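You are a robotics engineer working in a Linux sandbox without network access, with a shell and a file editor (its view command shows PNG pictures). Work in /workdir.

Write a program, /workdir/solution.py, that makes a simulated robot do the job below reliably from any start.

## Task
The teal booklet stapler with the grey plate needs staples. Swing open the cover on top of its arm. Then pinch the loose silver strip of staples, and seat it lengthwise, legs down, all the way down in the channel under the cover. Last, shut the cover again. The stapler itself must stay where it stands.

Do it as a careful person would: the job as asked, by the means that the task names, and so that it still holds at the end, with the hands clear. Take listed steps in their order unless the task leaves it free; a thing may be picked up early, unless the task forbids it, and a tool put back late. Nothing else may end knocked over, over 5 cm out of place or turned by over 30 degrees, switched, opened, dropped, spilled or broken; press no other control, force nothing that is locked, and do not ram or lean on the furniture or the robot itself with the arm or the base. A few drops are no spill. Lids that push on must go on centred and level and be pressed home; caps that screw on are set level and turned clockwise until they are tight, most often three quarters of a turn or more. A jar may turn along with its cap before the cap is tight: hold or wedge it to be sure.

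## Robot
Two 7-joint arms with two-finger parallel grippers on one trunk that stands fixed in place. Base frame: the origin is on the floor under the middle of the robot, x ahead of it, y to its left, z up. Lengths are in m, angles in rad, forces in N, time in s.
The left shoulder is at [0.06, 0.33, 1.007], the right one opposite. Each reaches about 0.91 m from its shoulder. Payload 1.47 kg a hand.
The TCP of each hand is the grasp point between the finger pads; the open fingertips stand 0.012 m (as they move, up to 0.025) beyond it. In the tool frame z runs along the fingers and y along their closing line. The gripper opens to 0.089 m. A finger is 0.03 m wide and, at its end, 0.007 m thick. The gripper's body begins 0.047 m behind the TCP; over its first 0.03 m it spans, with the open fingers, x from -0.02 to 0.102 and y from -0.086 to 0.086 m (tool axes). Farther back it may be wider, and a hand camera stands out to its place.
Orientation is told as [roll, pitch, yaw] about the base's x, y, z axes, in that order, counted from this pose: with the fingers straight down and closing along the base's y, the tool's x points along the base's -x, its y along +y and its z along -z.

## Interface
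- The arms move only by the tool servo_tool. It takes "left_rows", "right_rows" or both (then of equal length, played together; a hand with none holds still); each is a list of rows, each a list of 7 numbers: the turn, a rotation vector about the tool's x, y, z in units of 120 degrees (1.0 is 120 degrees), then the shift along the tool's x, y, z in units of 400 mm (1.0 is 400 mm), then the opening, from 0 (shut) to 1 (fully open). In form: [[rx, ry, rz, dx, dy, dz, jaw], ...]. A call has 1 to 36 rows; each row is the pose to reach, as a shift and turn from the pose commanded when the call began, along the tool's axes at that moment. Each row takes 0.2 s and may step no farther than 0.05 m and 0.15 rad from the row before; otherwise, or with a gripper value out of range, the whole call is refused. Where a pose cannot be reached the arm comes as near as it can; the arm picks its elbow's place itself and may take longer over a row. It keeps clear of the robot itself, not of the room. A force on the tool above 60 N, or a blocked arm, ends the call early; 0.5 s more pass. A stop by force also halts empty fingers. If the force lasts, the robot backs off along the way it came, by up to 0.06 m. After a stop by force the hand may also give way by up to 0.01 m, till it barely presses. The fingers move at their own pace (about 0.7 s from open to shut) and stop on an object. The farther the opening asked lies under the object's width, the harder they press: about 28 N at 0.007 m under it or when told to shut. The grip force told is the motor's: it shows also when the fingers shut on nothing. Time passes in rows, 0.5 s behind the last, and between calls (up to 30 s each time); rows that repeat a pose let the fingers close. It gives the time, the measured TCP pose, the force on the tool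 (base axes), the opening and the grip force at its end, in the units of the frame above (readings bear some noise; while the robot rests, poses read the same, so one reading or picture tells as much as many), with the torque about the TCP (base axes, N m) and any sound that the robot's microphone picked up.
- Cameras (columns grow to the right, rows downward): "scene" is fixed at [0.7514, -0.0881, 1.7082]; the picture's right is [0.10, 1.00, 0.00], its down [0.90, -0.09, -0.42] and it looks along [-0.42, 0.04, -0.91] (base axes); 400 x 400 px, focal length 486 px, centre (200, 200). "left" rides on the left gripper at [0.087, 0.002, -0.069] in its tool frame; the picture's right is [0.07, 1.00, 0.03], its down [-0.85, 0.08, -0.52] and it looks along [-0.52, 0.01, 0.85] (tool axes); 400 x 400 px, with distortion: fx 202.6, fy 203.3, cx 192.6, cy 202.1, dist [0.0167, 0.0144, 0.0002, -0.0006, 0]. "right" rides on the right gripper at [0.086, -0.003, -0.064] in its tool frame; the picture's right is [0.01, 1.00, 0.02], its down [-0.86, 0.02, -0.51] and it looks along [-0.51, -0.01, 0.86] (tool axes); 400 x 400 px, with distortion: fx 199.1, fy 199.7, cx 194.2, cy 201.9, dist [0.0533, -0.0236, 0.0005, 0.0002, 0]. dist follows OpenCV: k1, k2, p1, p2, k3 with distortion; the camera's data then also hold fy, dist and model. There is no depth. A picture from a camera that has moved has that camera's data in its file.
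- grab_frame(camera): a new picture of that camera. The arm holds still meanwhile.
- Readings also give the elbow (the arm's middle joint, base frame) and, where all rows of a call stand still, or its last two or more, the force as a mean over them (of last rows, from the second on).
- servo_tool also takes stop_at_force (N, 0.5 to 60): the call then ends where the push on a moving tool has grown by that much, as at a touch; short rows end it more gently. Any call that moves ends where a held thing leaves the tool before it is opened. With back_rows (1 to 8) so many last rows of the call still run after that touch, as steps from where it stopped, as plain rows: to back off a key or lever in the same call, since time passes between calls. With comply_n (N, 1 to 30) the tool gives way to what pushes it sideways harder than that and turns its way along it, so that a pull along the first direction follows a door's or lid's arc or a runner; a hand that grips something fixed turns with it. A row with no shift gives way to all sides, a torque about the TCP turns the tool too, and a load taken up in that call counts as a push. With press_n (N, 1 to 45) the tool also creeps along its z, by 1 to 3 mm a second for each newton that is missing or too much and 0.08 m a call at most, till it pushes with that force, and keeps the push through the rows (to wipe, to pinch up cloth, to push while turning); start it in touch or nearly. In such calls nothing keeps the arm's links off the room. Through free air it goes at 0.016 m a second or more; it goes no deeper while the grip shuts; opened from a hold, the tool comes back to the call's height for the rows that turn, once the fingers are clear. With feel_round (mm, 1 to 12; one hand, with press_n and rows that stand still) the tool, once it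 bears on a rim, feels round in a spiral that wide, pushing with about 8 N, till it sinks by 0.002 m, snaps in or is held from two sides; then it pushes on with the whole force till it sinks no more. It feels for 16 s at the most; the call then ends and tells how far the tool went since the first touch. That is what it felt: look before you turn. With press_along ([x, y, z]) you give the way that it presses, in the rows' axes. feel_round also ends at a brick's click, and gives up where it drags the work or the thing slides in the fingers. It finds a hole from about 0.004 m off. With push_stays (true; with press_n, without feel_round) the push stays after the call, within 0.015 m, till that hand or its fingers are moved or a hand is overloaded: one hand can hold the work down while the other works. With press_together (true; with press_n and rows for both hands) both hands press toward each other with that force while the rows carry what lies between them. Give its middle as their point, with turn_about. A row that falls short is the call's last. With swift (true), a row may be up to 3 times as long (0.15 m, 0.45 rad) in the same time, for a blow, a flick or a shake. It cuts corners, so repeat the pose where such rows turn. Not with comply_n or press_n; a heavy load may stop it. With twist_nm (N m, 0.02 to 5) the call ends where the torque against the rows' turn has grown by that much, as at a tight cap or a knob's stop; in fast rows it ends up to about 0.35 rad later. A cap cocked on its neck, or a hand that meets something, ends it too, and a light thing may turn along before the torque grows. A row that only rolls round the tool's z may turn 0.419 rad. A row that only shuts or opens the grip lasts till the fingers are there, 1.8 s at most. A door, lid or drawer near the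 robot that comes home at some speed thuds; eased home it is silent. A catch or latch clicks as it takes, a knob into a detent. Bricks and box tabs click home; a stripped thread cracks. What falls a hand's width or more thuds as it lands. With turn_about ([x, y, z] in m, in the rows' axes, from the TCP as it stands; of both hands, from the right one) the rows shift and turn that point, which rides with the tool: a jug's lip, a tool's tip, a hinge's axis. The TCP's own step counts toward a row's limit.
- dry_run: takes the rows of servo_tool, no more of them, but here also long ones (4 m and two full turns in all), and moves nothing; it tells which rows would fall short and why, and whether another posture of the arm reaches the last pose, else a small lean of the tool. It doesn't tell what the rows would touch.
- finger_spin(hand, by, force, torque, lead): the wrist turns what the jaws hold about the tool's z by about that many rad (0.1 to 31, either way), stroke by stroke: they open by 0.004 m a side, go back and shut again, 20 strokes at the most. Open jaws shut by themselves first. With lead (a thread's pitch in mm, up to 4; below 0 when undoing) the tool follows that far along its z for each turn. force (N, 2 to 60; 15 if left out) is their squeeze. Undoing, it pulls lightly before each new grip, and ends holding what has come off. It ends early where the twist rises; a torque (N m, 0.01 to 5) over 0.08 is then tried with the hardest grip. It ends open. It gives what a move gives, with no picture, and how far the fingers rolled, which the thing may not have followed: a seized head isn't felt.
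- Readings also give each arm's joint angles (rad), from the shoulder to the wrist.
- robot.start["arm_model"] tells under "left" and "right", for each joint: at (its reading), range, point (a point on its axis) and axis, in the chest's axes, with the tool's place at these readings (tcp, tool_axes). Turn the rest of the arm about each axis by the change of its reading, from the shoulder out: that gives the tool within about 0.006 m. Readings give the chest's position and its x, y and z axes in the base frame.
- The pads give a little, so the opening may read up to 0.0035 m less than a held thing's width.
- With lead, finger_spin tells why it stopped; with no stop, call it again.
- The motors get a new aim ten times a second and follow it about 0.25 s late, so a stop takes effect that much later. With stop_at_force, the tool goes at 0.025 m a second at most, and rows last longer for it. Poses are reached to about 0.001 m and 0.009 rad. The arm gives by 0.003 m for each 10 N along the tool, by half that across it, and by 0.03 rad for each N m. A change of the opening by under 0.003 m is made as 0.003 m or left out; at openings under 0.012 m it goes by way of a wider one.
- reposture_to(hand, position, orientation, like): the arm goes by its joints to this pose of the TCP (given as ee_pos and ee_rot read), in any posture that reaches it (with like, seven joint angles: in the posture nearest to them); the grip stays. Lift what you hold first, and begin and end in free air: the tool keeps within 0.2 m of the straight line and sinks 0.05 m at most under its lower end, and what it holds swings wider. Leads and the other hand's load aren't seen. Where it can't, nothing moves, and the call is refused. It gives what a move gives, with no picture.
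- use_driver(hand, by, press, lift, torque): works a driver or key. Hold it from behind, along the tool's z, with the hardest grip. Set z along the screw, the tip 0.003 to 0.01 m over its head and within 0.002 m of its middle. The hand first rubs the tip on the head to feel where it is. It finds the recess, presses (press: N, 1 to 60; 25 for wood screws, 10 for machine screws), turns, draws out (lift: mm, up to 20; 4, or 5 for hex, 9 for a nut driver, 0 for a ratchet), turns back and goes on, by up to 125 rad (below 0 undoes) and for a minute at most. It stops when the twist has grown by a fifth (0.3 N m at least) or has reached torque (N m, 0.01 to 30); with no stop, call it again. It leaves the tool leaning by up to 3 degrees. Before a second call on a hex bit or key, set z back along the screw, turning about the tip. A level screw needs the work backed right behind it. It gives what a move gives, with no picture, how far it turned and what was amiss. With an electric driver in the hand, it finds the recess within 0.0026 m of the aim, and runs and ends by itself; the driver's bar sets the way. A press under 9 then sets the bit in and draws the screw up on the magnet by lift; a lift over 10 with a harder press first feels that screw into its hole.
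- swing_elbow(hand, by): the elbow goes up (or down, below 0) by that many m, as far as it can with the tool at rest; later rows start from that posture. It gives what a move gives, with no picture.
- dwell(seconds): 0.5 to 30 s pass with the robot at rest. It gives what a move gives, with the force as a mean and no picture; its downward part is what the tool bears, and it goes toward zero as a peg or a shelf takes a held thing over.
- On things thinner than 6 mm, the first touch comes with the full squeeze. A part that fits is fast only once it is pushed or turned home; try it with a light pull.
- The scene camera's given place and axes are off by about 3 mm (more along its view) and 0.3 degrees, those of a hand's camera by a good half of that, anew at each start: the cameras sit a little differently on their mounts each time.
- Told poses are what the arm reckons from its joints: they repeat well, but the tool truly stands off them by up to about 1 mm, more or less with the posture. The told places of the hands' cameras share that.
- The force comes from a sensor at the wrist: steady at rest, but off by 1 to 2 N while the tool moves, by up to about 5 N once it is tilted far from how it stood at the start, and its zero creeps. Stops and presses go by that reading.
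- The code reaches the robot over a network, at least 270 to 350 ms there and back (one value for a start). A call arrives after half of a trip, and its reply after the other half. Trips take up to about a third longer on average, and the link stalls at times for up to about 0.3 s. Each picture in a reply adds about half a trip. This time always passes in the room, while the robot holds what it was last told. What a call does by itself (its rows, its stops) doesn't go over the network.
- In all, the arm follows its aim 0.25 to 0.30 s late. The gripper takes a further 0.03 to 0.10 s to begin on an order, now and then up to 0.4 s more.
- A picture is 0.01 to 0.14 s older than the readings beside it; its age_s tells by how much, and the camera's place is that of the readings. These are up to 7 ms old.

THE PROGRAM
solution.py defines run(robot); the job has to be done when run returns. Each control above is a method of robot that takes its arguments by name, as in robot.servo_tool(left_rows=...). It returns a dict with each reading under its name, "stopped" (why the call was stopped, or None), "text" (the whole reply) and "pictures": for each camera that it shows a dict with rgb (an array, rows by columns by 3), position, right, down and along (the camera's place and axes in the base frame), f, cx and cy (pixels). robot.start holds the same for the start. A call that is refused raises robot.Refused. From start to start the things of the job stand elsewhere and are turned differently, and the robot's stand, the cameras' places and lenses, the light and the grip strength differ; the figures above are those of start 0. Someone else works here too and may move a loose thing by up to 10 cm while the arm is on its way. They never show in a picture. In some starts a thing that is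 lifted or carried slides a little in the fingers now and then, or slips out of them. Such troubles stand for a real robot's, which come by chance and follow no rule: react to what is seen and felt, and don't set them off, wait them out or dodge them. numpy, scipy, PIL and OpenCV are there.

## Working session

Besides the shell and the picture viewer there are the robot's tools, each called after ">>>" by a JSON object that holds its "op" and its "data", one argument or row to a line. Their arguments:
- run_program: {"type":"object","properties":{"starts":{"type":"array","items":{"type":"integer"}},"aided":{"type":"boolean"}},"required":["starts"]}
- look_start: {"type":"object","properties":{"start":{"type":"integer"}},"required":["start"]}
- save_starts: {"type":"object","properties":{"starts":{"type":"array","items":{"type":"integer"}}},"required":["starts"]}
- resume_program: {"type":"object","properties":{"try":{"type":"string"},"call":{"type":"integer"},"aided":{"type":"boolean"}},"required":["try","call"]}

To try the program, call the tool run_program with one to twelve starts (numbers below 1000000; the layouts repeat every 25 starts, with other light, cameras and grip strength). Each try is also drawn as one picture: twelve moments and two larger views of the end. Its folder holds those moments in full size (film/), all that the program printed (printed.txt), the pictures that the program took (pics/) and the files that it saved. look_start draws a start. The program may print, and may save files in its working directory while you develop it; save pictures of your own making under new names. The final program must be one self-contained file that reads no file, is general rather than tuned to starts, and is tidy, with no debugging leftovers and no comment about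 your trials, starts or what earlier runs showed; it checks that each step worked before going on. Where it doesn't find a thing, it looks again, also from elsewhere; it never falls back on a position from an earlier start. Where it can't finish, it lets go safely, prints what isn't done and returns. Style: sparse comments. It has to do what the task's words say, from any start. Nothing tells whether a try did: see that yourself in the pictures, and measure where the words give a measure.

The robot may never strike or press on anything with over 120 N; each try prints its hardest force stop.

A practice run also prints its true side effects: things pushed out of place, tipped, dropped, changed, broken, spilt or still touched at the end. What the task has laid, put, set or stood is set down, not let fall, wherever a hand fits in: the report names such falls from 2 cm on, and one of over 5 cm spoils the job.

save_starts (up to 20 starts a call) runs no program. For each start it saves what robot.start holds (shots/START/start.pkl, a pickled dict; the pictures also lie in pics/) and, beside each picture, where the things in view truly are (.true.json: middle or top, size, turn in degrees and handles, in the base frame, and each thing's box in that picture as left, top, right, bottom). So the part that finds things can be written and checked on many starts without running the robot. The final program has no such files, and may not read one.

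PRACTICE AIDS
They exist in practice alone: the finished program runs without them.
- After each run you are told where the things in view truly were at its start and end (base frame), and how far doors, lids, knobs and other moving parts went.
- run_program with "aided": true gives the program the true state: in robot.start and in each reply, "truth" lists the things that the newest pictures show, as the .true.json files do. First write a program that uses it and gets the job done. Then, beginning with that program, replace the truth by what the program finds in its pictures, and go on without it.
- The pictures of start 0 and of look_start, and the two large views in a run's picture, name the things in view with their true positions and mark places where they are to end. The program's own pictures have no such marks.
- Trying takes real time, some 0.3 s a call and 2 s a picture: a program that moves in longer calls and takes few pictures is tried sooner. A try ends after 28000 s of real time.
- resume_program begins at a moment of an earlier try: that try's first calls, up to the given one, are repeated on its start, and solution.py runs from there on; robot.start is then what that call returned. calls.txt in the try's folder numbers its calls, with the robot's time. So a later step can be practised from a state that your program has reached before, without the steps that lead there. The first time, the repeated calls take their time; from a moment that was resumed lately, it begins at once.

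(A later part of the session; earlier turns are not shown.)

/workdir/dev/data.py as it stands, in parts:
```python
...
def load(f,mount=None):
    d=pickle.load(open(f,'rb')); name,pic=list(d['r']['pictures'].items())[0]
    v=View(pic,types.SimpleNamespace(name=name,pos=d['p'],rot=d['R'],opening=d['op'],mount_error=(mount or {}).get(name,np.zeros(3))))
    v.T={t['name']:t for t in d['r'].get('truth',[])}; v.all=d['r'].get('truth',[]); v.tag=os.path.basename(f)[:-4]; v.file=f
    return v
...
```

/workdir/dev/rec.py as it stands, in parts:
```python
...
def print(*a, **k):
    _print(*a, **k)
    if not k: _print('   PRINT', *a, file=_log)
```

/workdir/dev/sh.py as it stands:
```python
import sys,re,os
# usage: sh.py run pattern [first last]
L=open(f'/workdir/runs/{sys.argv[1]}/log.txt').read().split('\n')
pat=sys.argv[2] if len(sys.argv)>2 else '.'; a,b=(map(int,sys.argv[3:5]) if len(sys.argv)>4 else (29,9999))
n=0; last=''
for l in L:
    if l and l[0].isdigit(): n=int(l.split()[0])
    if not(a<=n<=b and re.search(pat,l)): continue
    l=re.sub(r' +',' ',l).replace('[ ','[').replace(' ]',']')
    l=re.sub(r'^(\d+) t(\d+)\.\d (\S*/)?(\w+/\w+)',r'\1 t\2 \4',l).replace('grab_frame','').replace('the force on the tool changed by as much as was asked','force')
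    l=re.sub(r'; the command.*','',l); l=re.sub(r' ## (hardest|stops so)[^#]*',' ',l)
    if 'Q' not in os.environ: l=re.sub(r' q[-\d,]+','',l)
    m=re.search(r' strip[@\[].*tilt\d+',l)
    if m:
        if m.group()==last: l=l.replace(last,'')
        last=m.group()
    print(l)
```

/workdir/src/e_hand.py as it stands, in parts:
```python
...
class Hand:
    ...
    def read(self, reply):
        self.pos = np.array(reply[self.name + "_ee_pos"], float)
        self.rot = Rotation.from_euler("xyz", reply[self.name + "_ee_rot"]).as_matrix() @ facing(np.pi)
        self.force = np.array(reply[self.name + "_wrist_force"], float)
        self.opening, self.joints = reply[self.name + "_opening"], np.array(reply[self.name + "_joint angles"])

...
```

View /workdir/runs/099_start312/film.png

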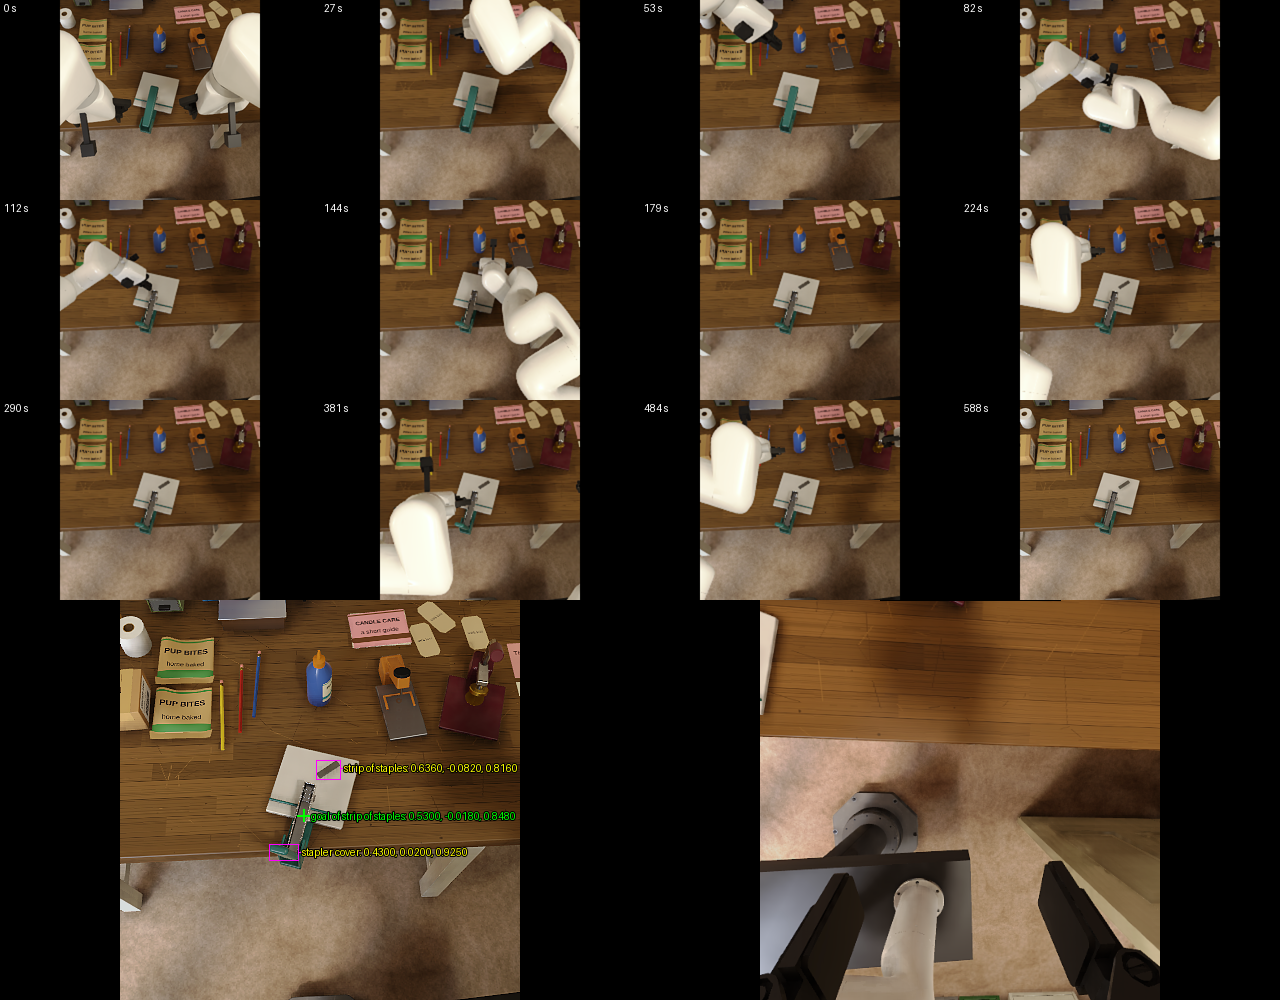

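```bash
cd /workdir; Q=1 python dev/sh.py 099_start312 '.' 62 104 | grep -v "dry_run$" | cut -c1-200; Q=1 python dev/sh.py 099_start311 'short|PRINT|grasp|near' 30 470 | cut -c1-260; python - <<'E'
import pickle,glob
import numpy as np
s=pickle.load(open(glob.glob('/workdir/shots/0/start.pkl')[0],'rb'))
for h in ('left','right'):
    m=s['arm_model'][h]
    print(h, m if not isinstance(m,dict) else {k:(v if k!='joints' else [np.round(np.degrees(j['range'])).tolist() for j in v]) for k,v in m.items()})
E
```

```text
62 t100 open_cover/swing_up r3 p[356.2 46.7 1016.2] f[0.3 0.4 -0.2] op0.0496 q35,7,45,120,-68,87,127
63 t100 swing_up/release_plate 
65 t104 park/travel r10 p[356.8 -69.8 1169.7] f[0.2 0.4 -0.1] op0.0496 q37,-32,23,128,-41,70,84
67 t107 park/travel r10 p[358.3 -361.2 1169.9] f[-0.1 0.6 0.] op0.0496 q45,-58,-23,127,-30,88,27
69 t109 park/travel r3 p[358.4 -419.8 1169.7] f[-0.1 0.3 0.] op0.0496 q46,-56,-30,120,-31,95,17
 arrived right slew -33 room 416 off [-1.6 0.2 -0.3]
70 t112 park/unwind reposture_to q-48,-42,15,122,19,87,-34
71 t114 release_plate/relax l6 p[633.1 -8.6 837.9] f[0.8 0.1 2.2] op0.0000 q-1,52,30,76,22,59,1
72 t115 swing_up/release_plate l1 p[640.2 10.8 859.8] f[-0.1 0.4 0.5] op0.0000 q-3,51,30,74,22,63,1
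74 t119 release_plate/travel l10 p[624.7 29.6 1101.9] f[-0.2 0.3 -0.6] op0.0000 q-3,40,31,52,23,90,17
76 t121 release_plate/travel l4 p[577.8 86.5 1101.8] f[-0.4 0.2 -0.5] op0.0000 q-15,24,32,76,30,87,8
 arrived left slew -17 room 219 off [0.1 -0.4 -0.2]
77 t121 swing_up/release_plate 
 fit [451.4 12. 852.2 -20.3 93.] d [-1.7 1.2 0.2 0.3 2.] ag 0.76 
79 t125 park/travel l10 p[468.8 252.9 1170.4] f[-0.1 0.5 0.] op0.0000 q-27,-13,21,98,25,95,-10
81 t128 park/travel l8 p[360.1 420. 1170.3] f[0. -0.1 -0.3] op0.0000 q-37,-41,9,122,13,86,-29
 arrived left slew -14 room 404 off [0.1 0. 0.3]
83 t131 hover/travel r10 p[564.3 -254.9 1168.8] f[0. 0. 0.] op0.0884 q-55,-30,51,112,25,57,-6
85 t135 hover/travel r10 p[722.2 -126. 1085.4] f[0. 0.1 0.2] op0.0884 q-102,-36,108,95,26,30,11
86 t136 hover/travel swing_elbow q-131,-18,147,96,-19,29,41
88 t139 hover/travel r7 p[721.6 -126.6 889.9] f[0.5 0.2 0.1] op0.0884 q-129,-36,142,108,-24,3,56
 arrived right slew -19 room 46 off [-0.5 -1. -1.1]
89 t139 sight_strip/look_for_strip 
 near r0.03 0.88 [728.8 -128.7 804.3] 81 legs down
91 t143 hover/travel r4 p[724.2 -128.9 846.3] f[0.1 0.3 -0.1] op0.0716 q-127,-43,140,106,-21,1,60
 arrived right slew -17 room 32 off [-0.7 -0.8 -0.7]
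92 t143 seat_strip/reach_strip 
 near r0.02 0.84 [728.8 -129.2 804.3] 81 legs down
 hollow 0.003
 grasp right merit 3.33 heading -9 lean 45 chan 0.92
93 t146 lift_strip/settle r1 p[724.6 -129.1 837.9] f[0.2 0.7 0.] op0.0636 q-127,-45,140,106,-21,-1,60
94 t150 lift_strip/touch r19 p[724.8 -129.1 825.3] f[0.3 0.3 0.5] op0.0636 q-127,-46,140,106,-20,-2,60 ## stopped in row 16 (right hand): force
95 t151 lift_strip/lift_strip r1 p[724.7 -129. 828.3] f[0.4 0.4 0.] op0.0636 q-127,-46,140,106,-20,-2,60
96 t153 lift_strip/grip r1 p[724.7 -129. 828.3] f[0.2 0.3 0.] op0.0521 q-127,-46,140,106,-20,-2,60
97 t154 lift_strip/lift_strip r3 p[724.6 -129. 848.] f[0.4 0.3 -0.3] op0.0521 q-127,-43,140,107,-20,0,59
98 t156 lay_in/travel swing_elbow q-143,-38,155,101,-60,8,89
100 t159 lay_in/travel r10 p[635.6 -80.1 926.8] f[0.1 0.2 -0.2] op0.0521 q-158,-17,175,123,-45,-7,34
101 t159 lay_in/travel dry_run ## right hand would fall short: row 1, 2, 3, 4, 5, 6 (row 1: joint 3 at its end (1 is at the shoulder); short by 0.012 m and 0.087 rad; another posture of the arm reache
102 t159 hover/travel dry_run ## right hand would fall short: row 2, 3, 4, 5, 6, 7, 8, 9, 10 (row 2: joint 3 at its end (1 is at the shoulder); short by 0.016 m and 0.105 rad; another posture of the a
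 PRINT Could not seat the strip: the arm does not reach.
103 t166 withdraw/touch r36 p[635.4 -80.3 857.7] f[0.4 -0.3 0.5] op0.0521 q-142,-27,158,125,-33,-19,28 ## stopped in row 25 (right hand): force
104 t167 withdraw/grip r1 p[636.2 -81.3 858.7] f[2.1 -1.1 1.7] op0.0636 q-143,-27,159,125,-33,-19,28
 near r0.03 0.87 [526.4 298.7 800.6] 168 legs down
 near r0.02 -0.15 [532.1 309. 800.6] 95 on its side
 near r0.03 -0.03 [522.9 301.8 800.6] 90 on its side
 near r0.13 0.87 [596.5 351.8 800.6] 173 legs down
 near r0.02 0.86 [597. 351.9 800.6] 175 legs down
 grasp left merit 3.44 heading 83 lean 45 chan 0.99
113 t170 lay_in/travel dry_run ## left hand would fall short: row 2, 3, 4, 5, 6, 7, 8 (row 2: joint 3 at its end (1 is at the shoulder); short by 0.013 m and 0.105 rad; another posture of the arm reaches the last pose)
117 t176 hover/travel dry_run ## left hand would fall short: row 7, 8, 9, 10 (row 7: joint 7 at its end (1 is at the shoulder); short by 0.005 m and 0.087 rad; another posture of the arm reaches the last pose)
 PRINT Could not seat the strip: the arm does not reach.
 near r0.03 0.08 [615.7 364.4 800.2] 112 legs down
 near r0.13 0.17 [719.7 358.7 800.2] 95 on its side
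 near r0.03 0.83 [598. 108.7 800.2] 70 legs down
 near r0.03 -0.02 [617.1 189.2 800.2] 99 on its side
 near r0.13 0.96 [596.7 110.4 800.2] 68 legs down
 near r0.03 -0.01 [565.4 120.1 800.2] 151 legs down
 near r0.13 0.91 [596.4 110.2 800.2] 68 legs down
 near r0.03 0.06 [564.8 189.5 800.2] 95 on its side
 near r0.13 0.91 [597.4 111. 800.2] 68 legs down
 near r0.03 -0.00 [564.9 189.4 800.2] 94 on its side
 near r0.13 0.91 [600. 113.6 800.2] 68 legs down
 near r0.03 -0.01 [578. 208.6 800.2] 82 on its side
 near r0.13 0.91 [599.9 113.9 800.2] 68 legs down
 near r0.03 -0.01 [579.8 182.8 800.2] 144 on its side
 near r0.13 0.92 [600.3 114.5 800.2] 67 legs down
 near r0.02 0.70 [600.4 113.8 800.2] 68 legs down
 grasp left merit 2.69 heading -23 lean 55 chan 0.97
 PRINT The strip slipped from the fingers.
 near r0.13 0.85 [599.6 113.8 800.2] 68 legs down
 near r0.03 -0.07 [665.9 196.2 800.2] 80 on its side
 near r0.13 0.93 [602.9 119.7 800.2] 60 legs down
 near r0.02 0.74 [603.2 119.1 800.2] 61 legs down
 grasp left merit 3.07 heading -30 lean 35 chan 1.01
 PRINT The stapler is loaded and shut.
left {'at': [0.72292, -0.2693, -0.08796, 1.80554, -0.02374, 1.60535, -2.50437], 'range': [[-3.05433, 3.05433], [-2.02458, 2.05949], [-3.05433, 3.05433], [-0.05236, 3.15905], [-3.05433, 3.05433], [-1.65806, 3.10669], [-3.05433, 3.05433]], 'point': [[0.06, 0.33, 0.0], [0.06, 0.33, 0.0], [0.0015, 0.3816, 0.2824], [0.0424, 0.3517, 0.2964], [0.3165, 0.151, 0.3853], [0.3165, 0.151, 0.3853], [0.3775, 0.1059, 0.2882]], 'axis': [[0.0, 0.0, -1.0], [0.6616, 0.7498, 0.0], [0.1995, -0.1761, -0.9639], [0.5955, 0.803, -0.0234], [-0.8032, 0.5947, -0.0335], [0.595, 0.8037, 0.0002], [0.0007, -0.0008, 1.0]], 'slides': [False, False, False, False, False, False, False], 'tcp': [0.3774, 0.106, 0.1384], 'tool_axes':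 [[-1.0, 0.0001, 0.0007], [0.0001, 1.0, 0.0008], [-0.0007, 0.0008, -1.0]]}
right {'at': [1.09834, -0.63338, -0.41626, 2.02353, -0.24173, 1.70588, -2.41903], 'range': [[-3.05433, 3.05433], [-2.02458, 2.05949], [-3.05433, 3.05433], [-0.05236, 3.15905], [-3.05433, 3.05433], [-1.65806, 3.10669], [-3.05433, 3.05433]], 'point': [[0.06, -0.33, 0.0], [0.06, -0.33, 0.0], [-0.0189, -0.4844, 0.2362], [0.0176, -0.4596, 0.2646], [0.277, -0.2559, 0.3851], [0.277, -0.2559, 0.3851], [0.3338, -0.2055, 0.2881]], 'axis': [[0.0, 0.0, 1.0], [-0.8904, 0.4552, 0.0], [-0.2694, -0.527, 0.8061], [-0.666, 0.7065, 0.2393], [0.7434, 0.6553, 0.1342], [-0.6615, 0.75, 0.0021], [-0.0017, 0.0013, -1.0]], 'slides': [False, False, False, False, False, False, False], 'tcp': [0.3336, -0.2053, 0.1383], 'tool_axes': [[-1.0, -0.0002, 0.0017], [-0.0002, 1.0, 0.0013], [-0.0017, 0.0013, -1.0]]}
```

```bash
cd /workdir; python - <<'E'
import glob,re
import numpy as np
for d in sorted(glob.glob('runs/09[569]*')):
    L=open(d+'/log.txt').read().split('\n'); out=[]; was={}
    for l in L:
        m=re.search(r'^(\d+) t\S+ (\S+) ([lr])\d+ p\[([^\]]*)\].*? q([-\d,]+)',l)
        if m and 'survey' not in l:
            q=np.array(m[5].split(','),int); bad=abs(q[2])>100
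            if bad and not was.get(m[3]): out.append(f'   {m[1]} {m[2][-45:]} {m[3]} z{float(m[4].split()[2]):.0f} {q}')
            was[m[3]]=bad
            if 'lift_strip/grip' in l or 'lay_in/grip' in l: out.append(f'      {m[1]} {m[2][-11:]} {m[3]} {q}')
    print(d[5:]); print('\n'.join(out[:9]))
E
```

```text
095_start17
      98 _strip/grip r [  5  53  22  78 -52  22  43]
      110 lay_in/grip r [-36  33  59 121   9  21 -87]
095_start19

095_start6
      92 _strip/grip r [ 46  48  19  81 -60  77 128]
   106 seat_strip/carry/lay_in/touch r z870 [ 111  -41 -103  138    7    8  -87]
      107 lay_in/grip r [ 111  -41 -103  138    7    8  -87]
   113 shut_cover/stroke_down/travel r z1111 [ 120   35 -129  124   71   69  -96]
095_start8
      89 _strip/grip l [ 16  25   2 122 -57  -4  51]
      101 lay_in/grip l [  9  32  30 109   8  10 -56]
096_start1
      101 _strip/grip l [-18  20  31 129  78  -1 -94]
      111 lay_in/grip l [   1   19   32  122   46   20 -103]
   126 shut_cover/stroke_down r z911 [-83 -27 117 124   4  16  38]
096_start10
   180 strip/sight_strip/look_for_strip/hover/travel l z1180 [-122    1  127   97   39   63  -69]
      196 _strip/grip l [-159  -47  141   90   61  104 -153]
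      206 lay_in/grip l [-126  -39  146   98   93   63 -132]
096_start14
      107 _strip/grip l [  9  49  18  73 -43  84 135]
      127 lay_in/grip l [-15  34  45 109  13  23 -83]
096_start16
      88 _strip/grip l [-14  30  36 114 -74  66 133]
      99 lay_in/grip l [  -7   43   32   91 -143  -32   74]
096_start19
      112 _strip/grip l [-16  28  57 129 -98  53 126]
      126 lay_in/grip l [  10   48   30   81   32   40 -105]
096_start20
      117 _strip/grip l [ 12  25  12 119  62  15 -92]
      127 lay_in/grip l [ 25  42  15  84  32  37 -97]
096_start23
      121 _strip/grip r [ 12  33  42 116 -87  60 127]
      133 lay_in/grip r [  68   20  -60  129   88   53 -138]
096_start24
      89 _strip/grip l [ -2  27   8 125   9  -7 -14]
      100 lay_in/grip l [ -2  45  43  96  -4  22 -65]
096_start47
      103 _strip/grip l [  -1   28   15  116  109   27 -140]
      133 _strip/grip l [  -6   26    9  120   86   43 -135]
      157 _strip/grip l [  -1   21   10  126   94   40 -139]
      175 _strip/grip l [  -8   22   23  124   77   27 -122]
      189 lay_in/grip l [   3   29   30  109   52   35 -121]
   204 shut_cover/stroke_down r z915 [-80 -25 110 126  -5  21  54]
096_start9
      105 _strip/grip l [ -4  26  13 111 -57  49 115]
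099_start300
      118 _strip/grip l [ -6  19  35 131  63   7 -92]
      127 lay_in/grip l [  8  34  29 102  25  23 -85]
099_start302
      90 _strip/grip l [  9  19  18 126 -73  52 132]
      105 lay_in/grip l [  30   27   -3  108   77   32 -122]
099_start303
      94 _strip/grip l [ -12   16    8  127   45   65 -141]
      103 lay_in/grip l [   5   13   23  126   74   30 -129]
099_start304
      138 _strip/grip l [ -16   14   24  132   84   27 -125]
      148 lay_in/grip l [   7   38   33   98   40   23 -101]
099_start305
      91 _strip/grip l [ -19   40   31  100   33   53 -117]
      98 lay_in/grip l [   2   46   34   88   32   31 -103]
099_start307

099_start311
   83 strip/sight_strip/look_for_strip/hover/travel l z939 [-87 -22 104 123 -27  59 111]
      107 _strip/grip l [-132  -36  140  109  -29   52  118]
   118 withdraw/touch l z1013 [ -96  -28  102  100 -136  -32  150]
   208 seat_strip/reach_strip/drag/hover/park/travel l z1170 [-102   24  125  100  -21   78    5]
   237 strip/sight_strip/look_for_strip/hover/travel l z888 [-111  -10  139  136   56    2  -47]
      388 _strip/grip l [-10  37  39 138  18 -47 -30]
      431 _strip/grip l [  6  23  21 130  36  -7 -43]
      440 lay_in/grip l [  6  24  27 117  32   9 -76]
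099_start312
   85 strip/sight_strip/look_for_strip/hover/travel r z1085 [-102  -36  108   95   26   30   11]
      96 _strip/grip r [-127  -46  140  106  -20   -2   60]
   207 strip/sight_strip/look_for_strip/hover/travel r z1122 [-159  -30  120   78   49   58  -43]
099_start313
      86 _strip/grip l [ 14  19 -24 134 -58 -13  56]
      97 lay_in/grip l [-32  27  60 125  17  17 -86]
099_start315
      123 _strip/grip l [  16   21  -36  125   72   62 -136]
099_start318
      109 _strip/grip l [ -35   23   39  125   56   35 -120]
      119 lay_in/grip l [  -6   40   44  100   30   28 -103]
099_start321
      96 _strip/grip r [ 16  65  25  52  10  48 -68]
      107 lay_in/grip r [ -37   16   42  124   38   43 -125]
```

```bash
cd /workdir; Q=1 python dev/sh.py 099_start311 '.' 107 122 | grep -v "dry_run$" | cut -c1-170;  python dev/sh.py 099_start311 'drag/(touch|push)|drag [lr]|near|lift_strip|fit' 185 400 | cut -c1-150
```

```text
107 t162 lift_strip/grip l1 p[597. 347.8 828.1] f[0.2 -0.1 0.4] op0.0521 q-132,-36,140,109,-29,52,118
108 t164 lift_strip/lift_strip l3 p[597.6 347.7 848.5] f[0.6 0. 0.6] op0.0521 q-131,-34,139,109,-29,54,116
110 t167 lay_in/travel l10 p[594.3 234.6 902.5] f[0.1 -0.1 0.5] op0.0521 q-118,-12,135,127,-61,33,103
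112 t170 lay_in/travel l10 p[592.3 94.3 902.6] f[0.4 0. 0.4] op0.0521 q-147,-16,163,115,-129,-6,120
113 t170 lay_in/travel dry_run ## left hand would fall short: row 2, 3, 4, 5, 6, 7, 8 (row 2: joint 3 at its end (1 is at the shoulder); short by 0.013 m and 0.105 rad; a
115 t174 hover/travel l10 p[593.6 104. 1120.9] f[0.1 -0.4 0.6] op0.0521 q-100,-32,96,81,-139,-50,157
116 t176 hover/travel swing_elbow q-106,-23,114,79,-159,-46,171
117 t176 hover/travel dry_run ## left hand would fall short: row 7, 8, 9, 10 (row 7: joint 7 at its end (1 is at the shoulder); short by 0.005 m and 0.087 rad; another po
 PRINT Could not seat the strip: the arm does not reach.
118 t184 withdraw/touch l36 p[593.8 102.9 1012.9] f[0.2 -0.3 0.4] op0.0521 q-96,-28,102,100,-136,-32,150
119 t192 withdraw/touch l36 p[593.7 103.9 905.3] f[0. -0.2 0.6] op0.0521 q-113,-23,127,114,-125,-11,133
120 t197 withdraw/touch l35 p[593.9 104.1 847.] f[-0.5 1.3 1.] op0.0521 q-136,-23,154,115,-138,0,142 ## stopped in row 21 (left hand): force
121 t198 withdraw/grip l1 p[593.8 103.1 847.1] f[0.3 -0.2 0.7] op0.0639 q-135,-23,154,115,-137,0,142
122 t200.3 withdraw l4 p[572.8 107.4 868.5] f[-0.1 -0.2 0.4] op0.0639 q-127,-18,145,120,-132,-1,136
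197 t328 drag/touch l31 p[607.4 109.8 833.8] f[0.5 -0.2 0.8] op0.0000 ## stopped in row 22 (left hand): force
198 t329 drag/push l5 p[606.5 109.9 833.9] f[0.6 0.6 4.8] op0.0000
199 t333 reach_strip/drag l16 p[619.1 189.4 830.8] f[0.3 -0.1 0.3] op0.0000
200 t335 reach_strip/drag l3 p[619.4 188.7 850.8] f[-0.2 0.1 0.3] op0.0000
 near r0.03 -0.02 [617.1 189.2 800.2] 99 on its side
 near r0.13 0.96 [596.7 110.4 800.2] 68 legs down
220 t383 drag/touch r31 p[603.2 113.1 833.3] f[0.2 -0.6 0.5] op0.0000 ## stopped in row 22 (right hand): force
221 t384 drag/push r4 p[603.2 113. 833.3] f[0.3 0.6 2.9] op0.0000
222 t388 reach_strip/drag r9 p[572. 139.3 830.6] f[0. -0.5 0.2] op0.0000
223 t389 reach_strip/drag r3 p[571.8 139. 850.8] f[-0.1 -0.5 0.] op0.0000
 near r0.03 -0.01 [565.4 120.1 800.2] 151 legs down
 near r0.13 0.91 [596.4 110.2 800.2] 68 legs down
254 t450 drag/touch r31 p[603.1 113.9 833.4] f[-0.1 -0.6 0.7] op0.0000 ## stopped in row 22 (right hand): force
255 t451 drag/push r4 p[603.1 113.9 833.4] f[1.1 0.2 3.2] op0.0000
256 t456 reach_strip/drag r17 p[575.1 188.5 830.8] f[-0.1 -0.6 0.1] op0.0000
257 t458 reach_strip/drag r3 p[575. 188.6 849.6] f[-0.1 -0.8 0.] op0.0000
 near r0.03 0.06 [564.8 189.5 800.2] 95 on its side
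 near r0.13 0.91 [597.4 111. 800.2] 68 legs down
288 t519 drag/touch r31 p[604.3 114.4 833.5] f[-0.2 -0.8 0.6] op0.0000 ## stopped in row 23 (right hand): force
289 t520 drag/push r5 p[604.2 114.4 833.5] f[1. 0.5 3.1] op0.0000
290 t525 reach_strip/drag r17 p[576.7 188.5 830.6] f[0.1 -0.5 0.1] op0.0000
291 t527 reach_strip/drag r3 p[576.5 189.2 849.4] f[-0.2 -0.4 0.1] op0.0000
 near r0.03 -0.00 [564.9 189.4 800.2] 94 on its side
 near r0.13 0.91 [600. 113.6 800.2] 68 legs down
323 t591 drag/touch r31 p[606.5 117.3 833.6] f[-0.2 -0.7 0.2] op0.0000 ## stopped in row 21 (right hand): force
324 t593 drag/push r4 p[606.6 117.5 833.5] f[-0.8 -1.2 2.8] op0.0000
325 t597 reach_strip/drag r17 p[579.6 192.1 830.8] f[-0.1 -0.7 0.] op0.0000
326 t599 reach_strip/drag r3 p[579.3 191.8 851.3] f[-0.1 -0.9 -0.4] op0.0000
 near r0.03 -0.01 [578. 208.6 800.2] 82 on its side
 near r0.13 0.91 [599.9 113.9 800.2] 68 legs down
357 t660 drag/touch r31 p[607. 117.9 833.1] f[-0.3 -0.6 0.6] op0.0000 ## stopped in row 23 (right hand): force
358 t662 drag/push r4 p[606.9 117.9 833.1] f[1.1 -0.7 2.7] op0.0000
359 t666 reach_strip/drag r17 p[579.4 192.9 831.3] f[-0.3 -0.8 0.] op0.0000
360 t669 reach_strip/drag r3 p[579.2 192.9 850.4] f[-0.2 -0.7 -0.1] op0.0000
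 near r0.03 -0.01 [579.8 182.8 800.2] 144 on its side
 near r0.13 0.92 [600.3 114.5 800.2] 67 legs down
 near r0.02 0.70 [600.4 113.8 800.2] 68 legs down
385 t714 lift_strip/settle l1 p[595.8 116.1 835.] f[-0.1 -0.1 0.2] op0.0639
386 t717 lift_strip/touch l19 p[596.5 116.2 829.1] f[-0.2 -0.2 1.3] op0.0639 ## stopped in row 9 (left hand): force
387 t719 lift_strip/lift_strip l1 p[596.4 116.3 832.3] f[0. -0.1 0.1] op0.0639
388 t720 lift_strip/grip l1 p[596.4 115.1 832.3] f[-0.2 -0.1 0.4] op0.0468
389 t722 lift_strip/lift_strip l3 p[595.8 115.5 851.2] f[-0.5 -0.5 0.1] op0.0468
```

```bash
cd /workdir; cat dev/show.py; ls runs/099_start311 | tr '\n' ' '; grep -n " fit" runs/099_start311/log.txt | tail -4
```

```text
from data import *
# usage: show.py cols crop scale files...
cols=int(sys.argv[1]); c=eval(sys.argv[2]); k=float(sys.argv[3]); ims=[]
for f in sys.argv[4:]:
    v=load(f); im=v.rgb[c[1]:c[3],c[0]:c[2]] if c else v.rgb
    im=cv2.resize(im,None,fx=k,fy=k,interpolation=cv2.INTER_CUBIC); cv2.putText(im,f.split('/')[-2].split('_')[1][5:]+':'+v.tag[1:],(3,12),0,0.45,(255,0,0),1); ims.append(im)
save(ims,cols)
calls.txt film film.png log.txt pics printed.txt solution.py table.pkl v003.pkl v004.pkl v006.pkl v007.pkl v009.pkl v010.pkl v012.pkl v013.pkl v015.pkl v016.pkl v018.pkl v019.pkl v021.pkl v022.pkl v024.pkl v025.pkl v027.pkl v028.pkl v039.pkl v056.pkl v066.pkl v079.pkl v086.pkl v090.pkl v093.pkl v098.pkl v103.pkl v134.pkl v135.pkl v137.pkl v138.pkl v140.pkl v141.pkl v143.pkl v144.pkl v146.pkl v147.pkl v149.pkl v150.pkl v152.pkl v153.pkl v155.pkl v156.pkl v158.pkl v159.pkl v169.pkl v173.pkl v184.pkl v203.pkl v206.pkl v238.pkl v241.pkl v272.pkl v275.pkl v307.pkl v310.pkl v341.pkl v344.pkl v375.pkl v378.pkl v384.pkl v402.pkl v421.pkl v424.pkl v427.pkl v437.pkl 64: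   fit [508.  -39.7 848.4  19.7  -0.6] d [ 0.5  0.4 -0.2  0.2 -0.1] ag 0.69 
90:   fit [507.4 -39.7 848.8  19.5  96.6] d [-0.5  0.   0.4 -0.2  0.6] ag 0.83 
185:   fit [508.  -38.5 848.2  19.7  97.2] d [ 3.9  2.8 -3.8 -0.3  0.2] ag 0.85 
533:   fit [508.3 -39.2 848.4  19.6  97.2] d [ 0.4 -0.7  0.1 -0.1 -0. ] ag 0.73 
```

```bash
cd /workdir/dev; grep -n "def save" -A6 data.py; python show.py 3 None 1.2 ../runs/099_start311/v{184,206,241,378,384,427}.pkl
```

```text
17:def save(ims,cols,f='/workdir/dev/m.png'):
18-    ims=[np.dstack([i]*3) if i.ndim==2 else i for i in ims]
19-    h=max(i.shape[0] for i in ims);w=max(i.shape[1] for i in ims)
20-    o=np.zeros((h*((len(ims)+cols-1)//cols),w*cols,3),np.uint8)
21-    for k,i in enumerate(ims): o[k//cols*h:k//cols*h+i.shape[0],k%cols*w:k%cols*w+i.shape[1]]=np.clip(i,0,255)
22-    cv2.imwrite(f,o[...,::-1])
```

View /workdir/dev/m.png

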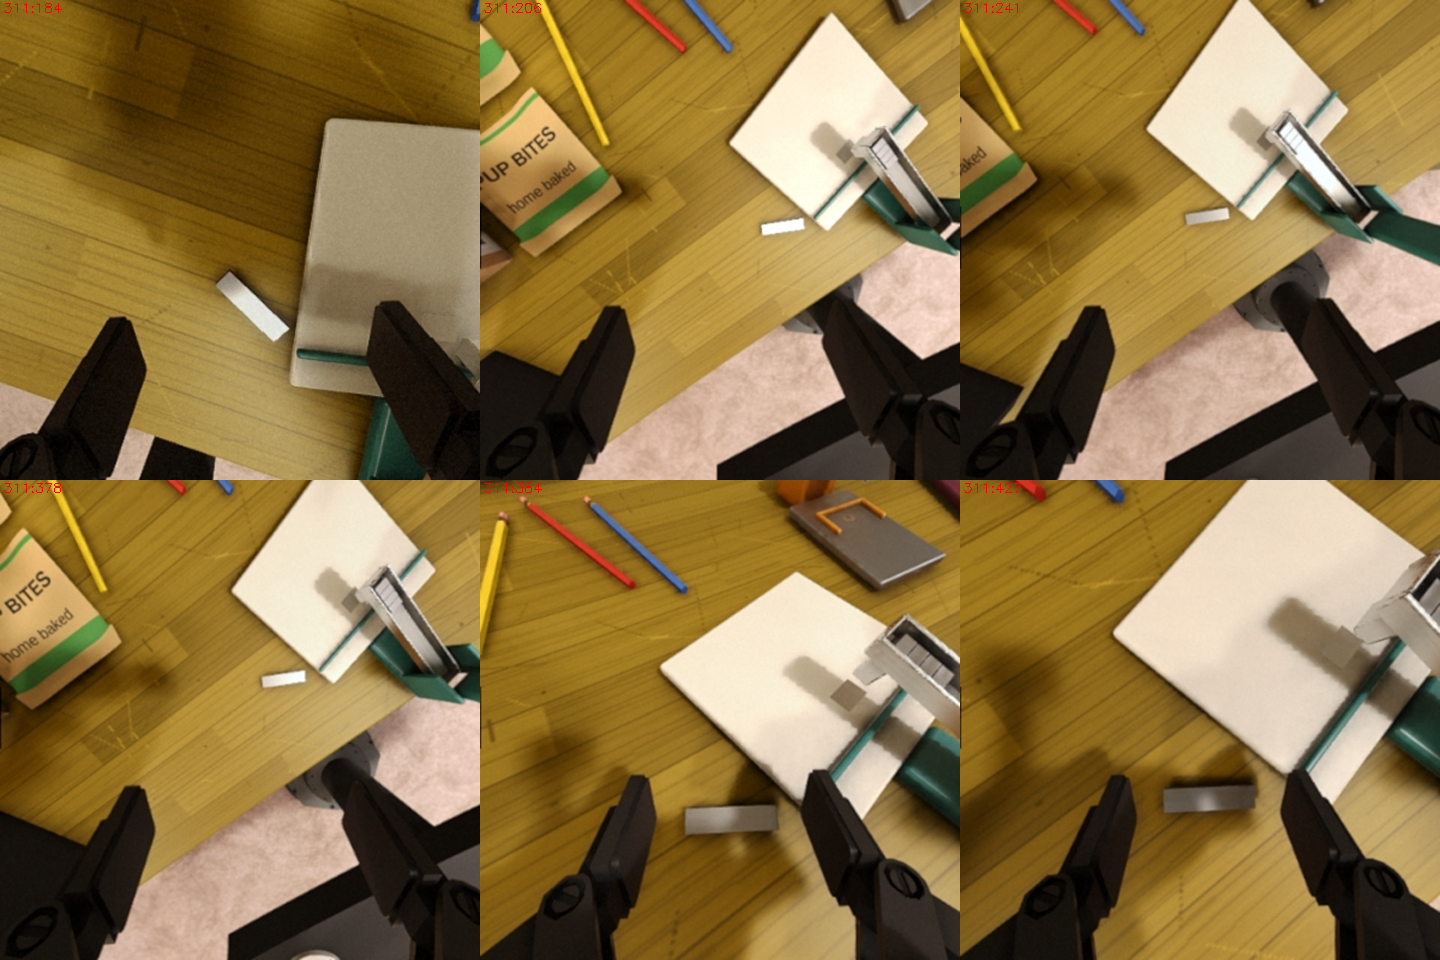

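```bash
cd /workdir/dev; cat data.py; grep -B1 "near r0.13" ../runs/099_start312/log.txt | cut -c1-100 | head -4; ls ../runs/099_start312 | tr '\n' ' ' | cut -c1-700
```

```text
import pickle,glob,os,sys,time,types
import numpy as np
np.set_printoptions(suppress=True,precision=4,linewidth=200)
for f in sorted(glob.glob('/workdir/src/[a-d]_*.py')): exec(compile(open(f).read(),f,'exec'))
def load(f,mount=None):
    d=pickle.load(open(f,'rb')); name,pic=list(d['r']['pictures'].items())[0]
    v=View(pic,types.SimpleNamespace(name=name,pos=d['p'],rot=d['R'],opening=d['op'],mount_error=(mount or {}).get(name,np.zeros(3))))
    v.T={t['name']:t for t in d['r'].get('truth',[])}; v.all=d['r'].get('truth',[]); v.tag=os.path.basename(f)[:-4]; v.file=f
    return v
def true_pose(T):
    c=T['stapler cover']; piv=np.array(c['pivot']); a=np.radians(c['now'])
    pts=[np.array(T[k][f]).reshape(-1)[:2]-piv[:2] for k,f in (('stapler arm','handles'),('booklet stapler','centre'),('stapler magazine','top'),('stapler arm','centre')) if k in T]
    if a<0.6: pts.append(np.array(c['handles'][0][:2])-piv[:2])
    if not pts: return None
    d=sum(p*np.linalg.norm(p) for p in pts)
    return np.array([*piv,np.arctan2(d[1],d[0]),a])
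def save(ims,cols,f='/workdir/dev/m.png'):
    ims=[np.dstack([i]*3) if i.ndim==2 else i for i in ims]
    h=max(i.shape[0] for i in ims);w=max(i.shape[1] for i in ims)
    o=np.zeros((h*((len(ims)+cols-1)//cols),w*cols,3),np.uint8)
    for k,i in enumerate(ims): o[k//cols*h:k//cols*h+i.shape[0],k%cols*w:k%cols*w+i.shape[1]]=np.clip(i,0,255)
    cv2.imwrite(f,o[...,::-1])
155 t245.4 seat_strip/reach_strip/sight_strip/look_for_strip grab_frame
   near r0.13 0.21 [650.4 -80.2 814.1] 118 on its side
--
166 t273.0 seat_strip/reach_strip/sight_strip/look_for_strip grab_frame
calls.txt film film.png log.txt pics printed.txt solution.py table.pkl v003.pkl v004.pkl v006.pkl v007.pkl v009.pkl v010.pkl v012.pkl v013.pkl v015.pkl v016.pkl v018.pkl v019.pkl v021.pkl v022.pkl v024.pkl v025.pkl v027.pkl v028.pkl v038.pkl v052.pkl v063.pkl v077.pkl v089.pkl v092.pkl v115.pkl v116.pkl v118.pkl v119.pkl v121.pkl v122.pkl v124.pkl v125.pkl v127.pkl v128.pkl v130.pkl v131.pkl v133.pkl v134.pkl v136.pkl v137.pkl v139.pkl v140.pkl v152.pkl v155.pkl v163.pkl v166.pkl v175.pkl v176.pkl v178.pkl v179.pkl v181.pkl v182.pkl v184.pkl v185.pkl v187.pkl v188.pkl v190.pkl v191.pkl v193.pkl v194.pkl v196.pkl v197.pkl v199.pkl v200.pkl v211.pkl v215.pkl v224.pkl v225.pkl v227.pkl v228.pkl
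```

```bash
cd /workdir/dev; python show.py 3 None 1.0 ../runs/099_start312/v{116,125,128,134,152,155}.pkl
```

```text
(no output)
```

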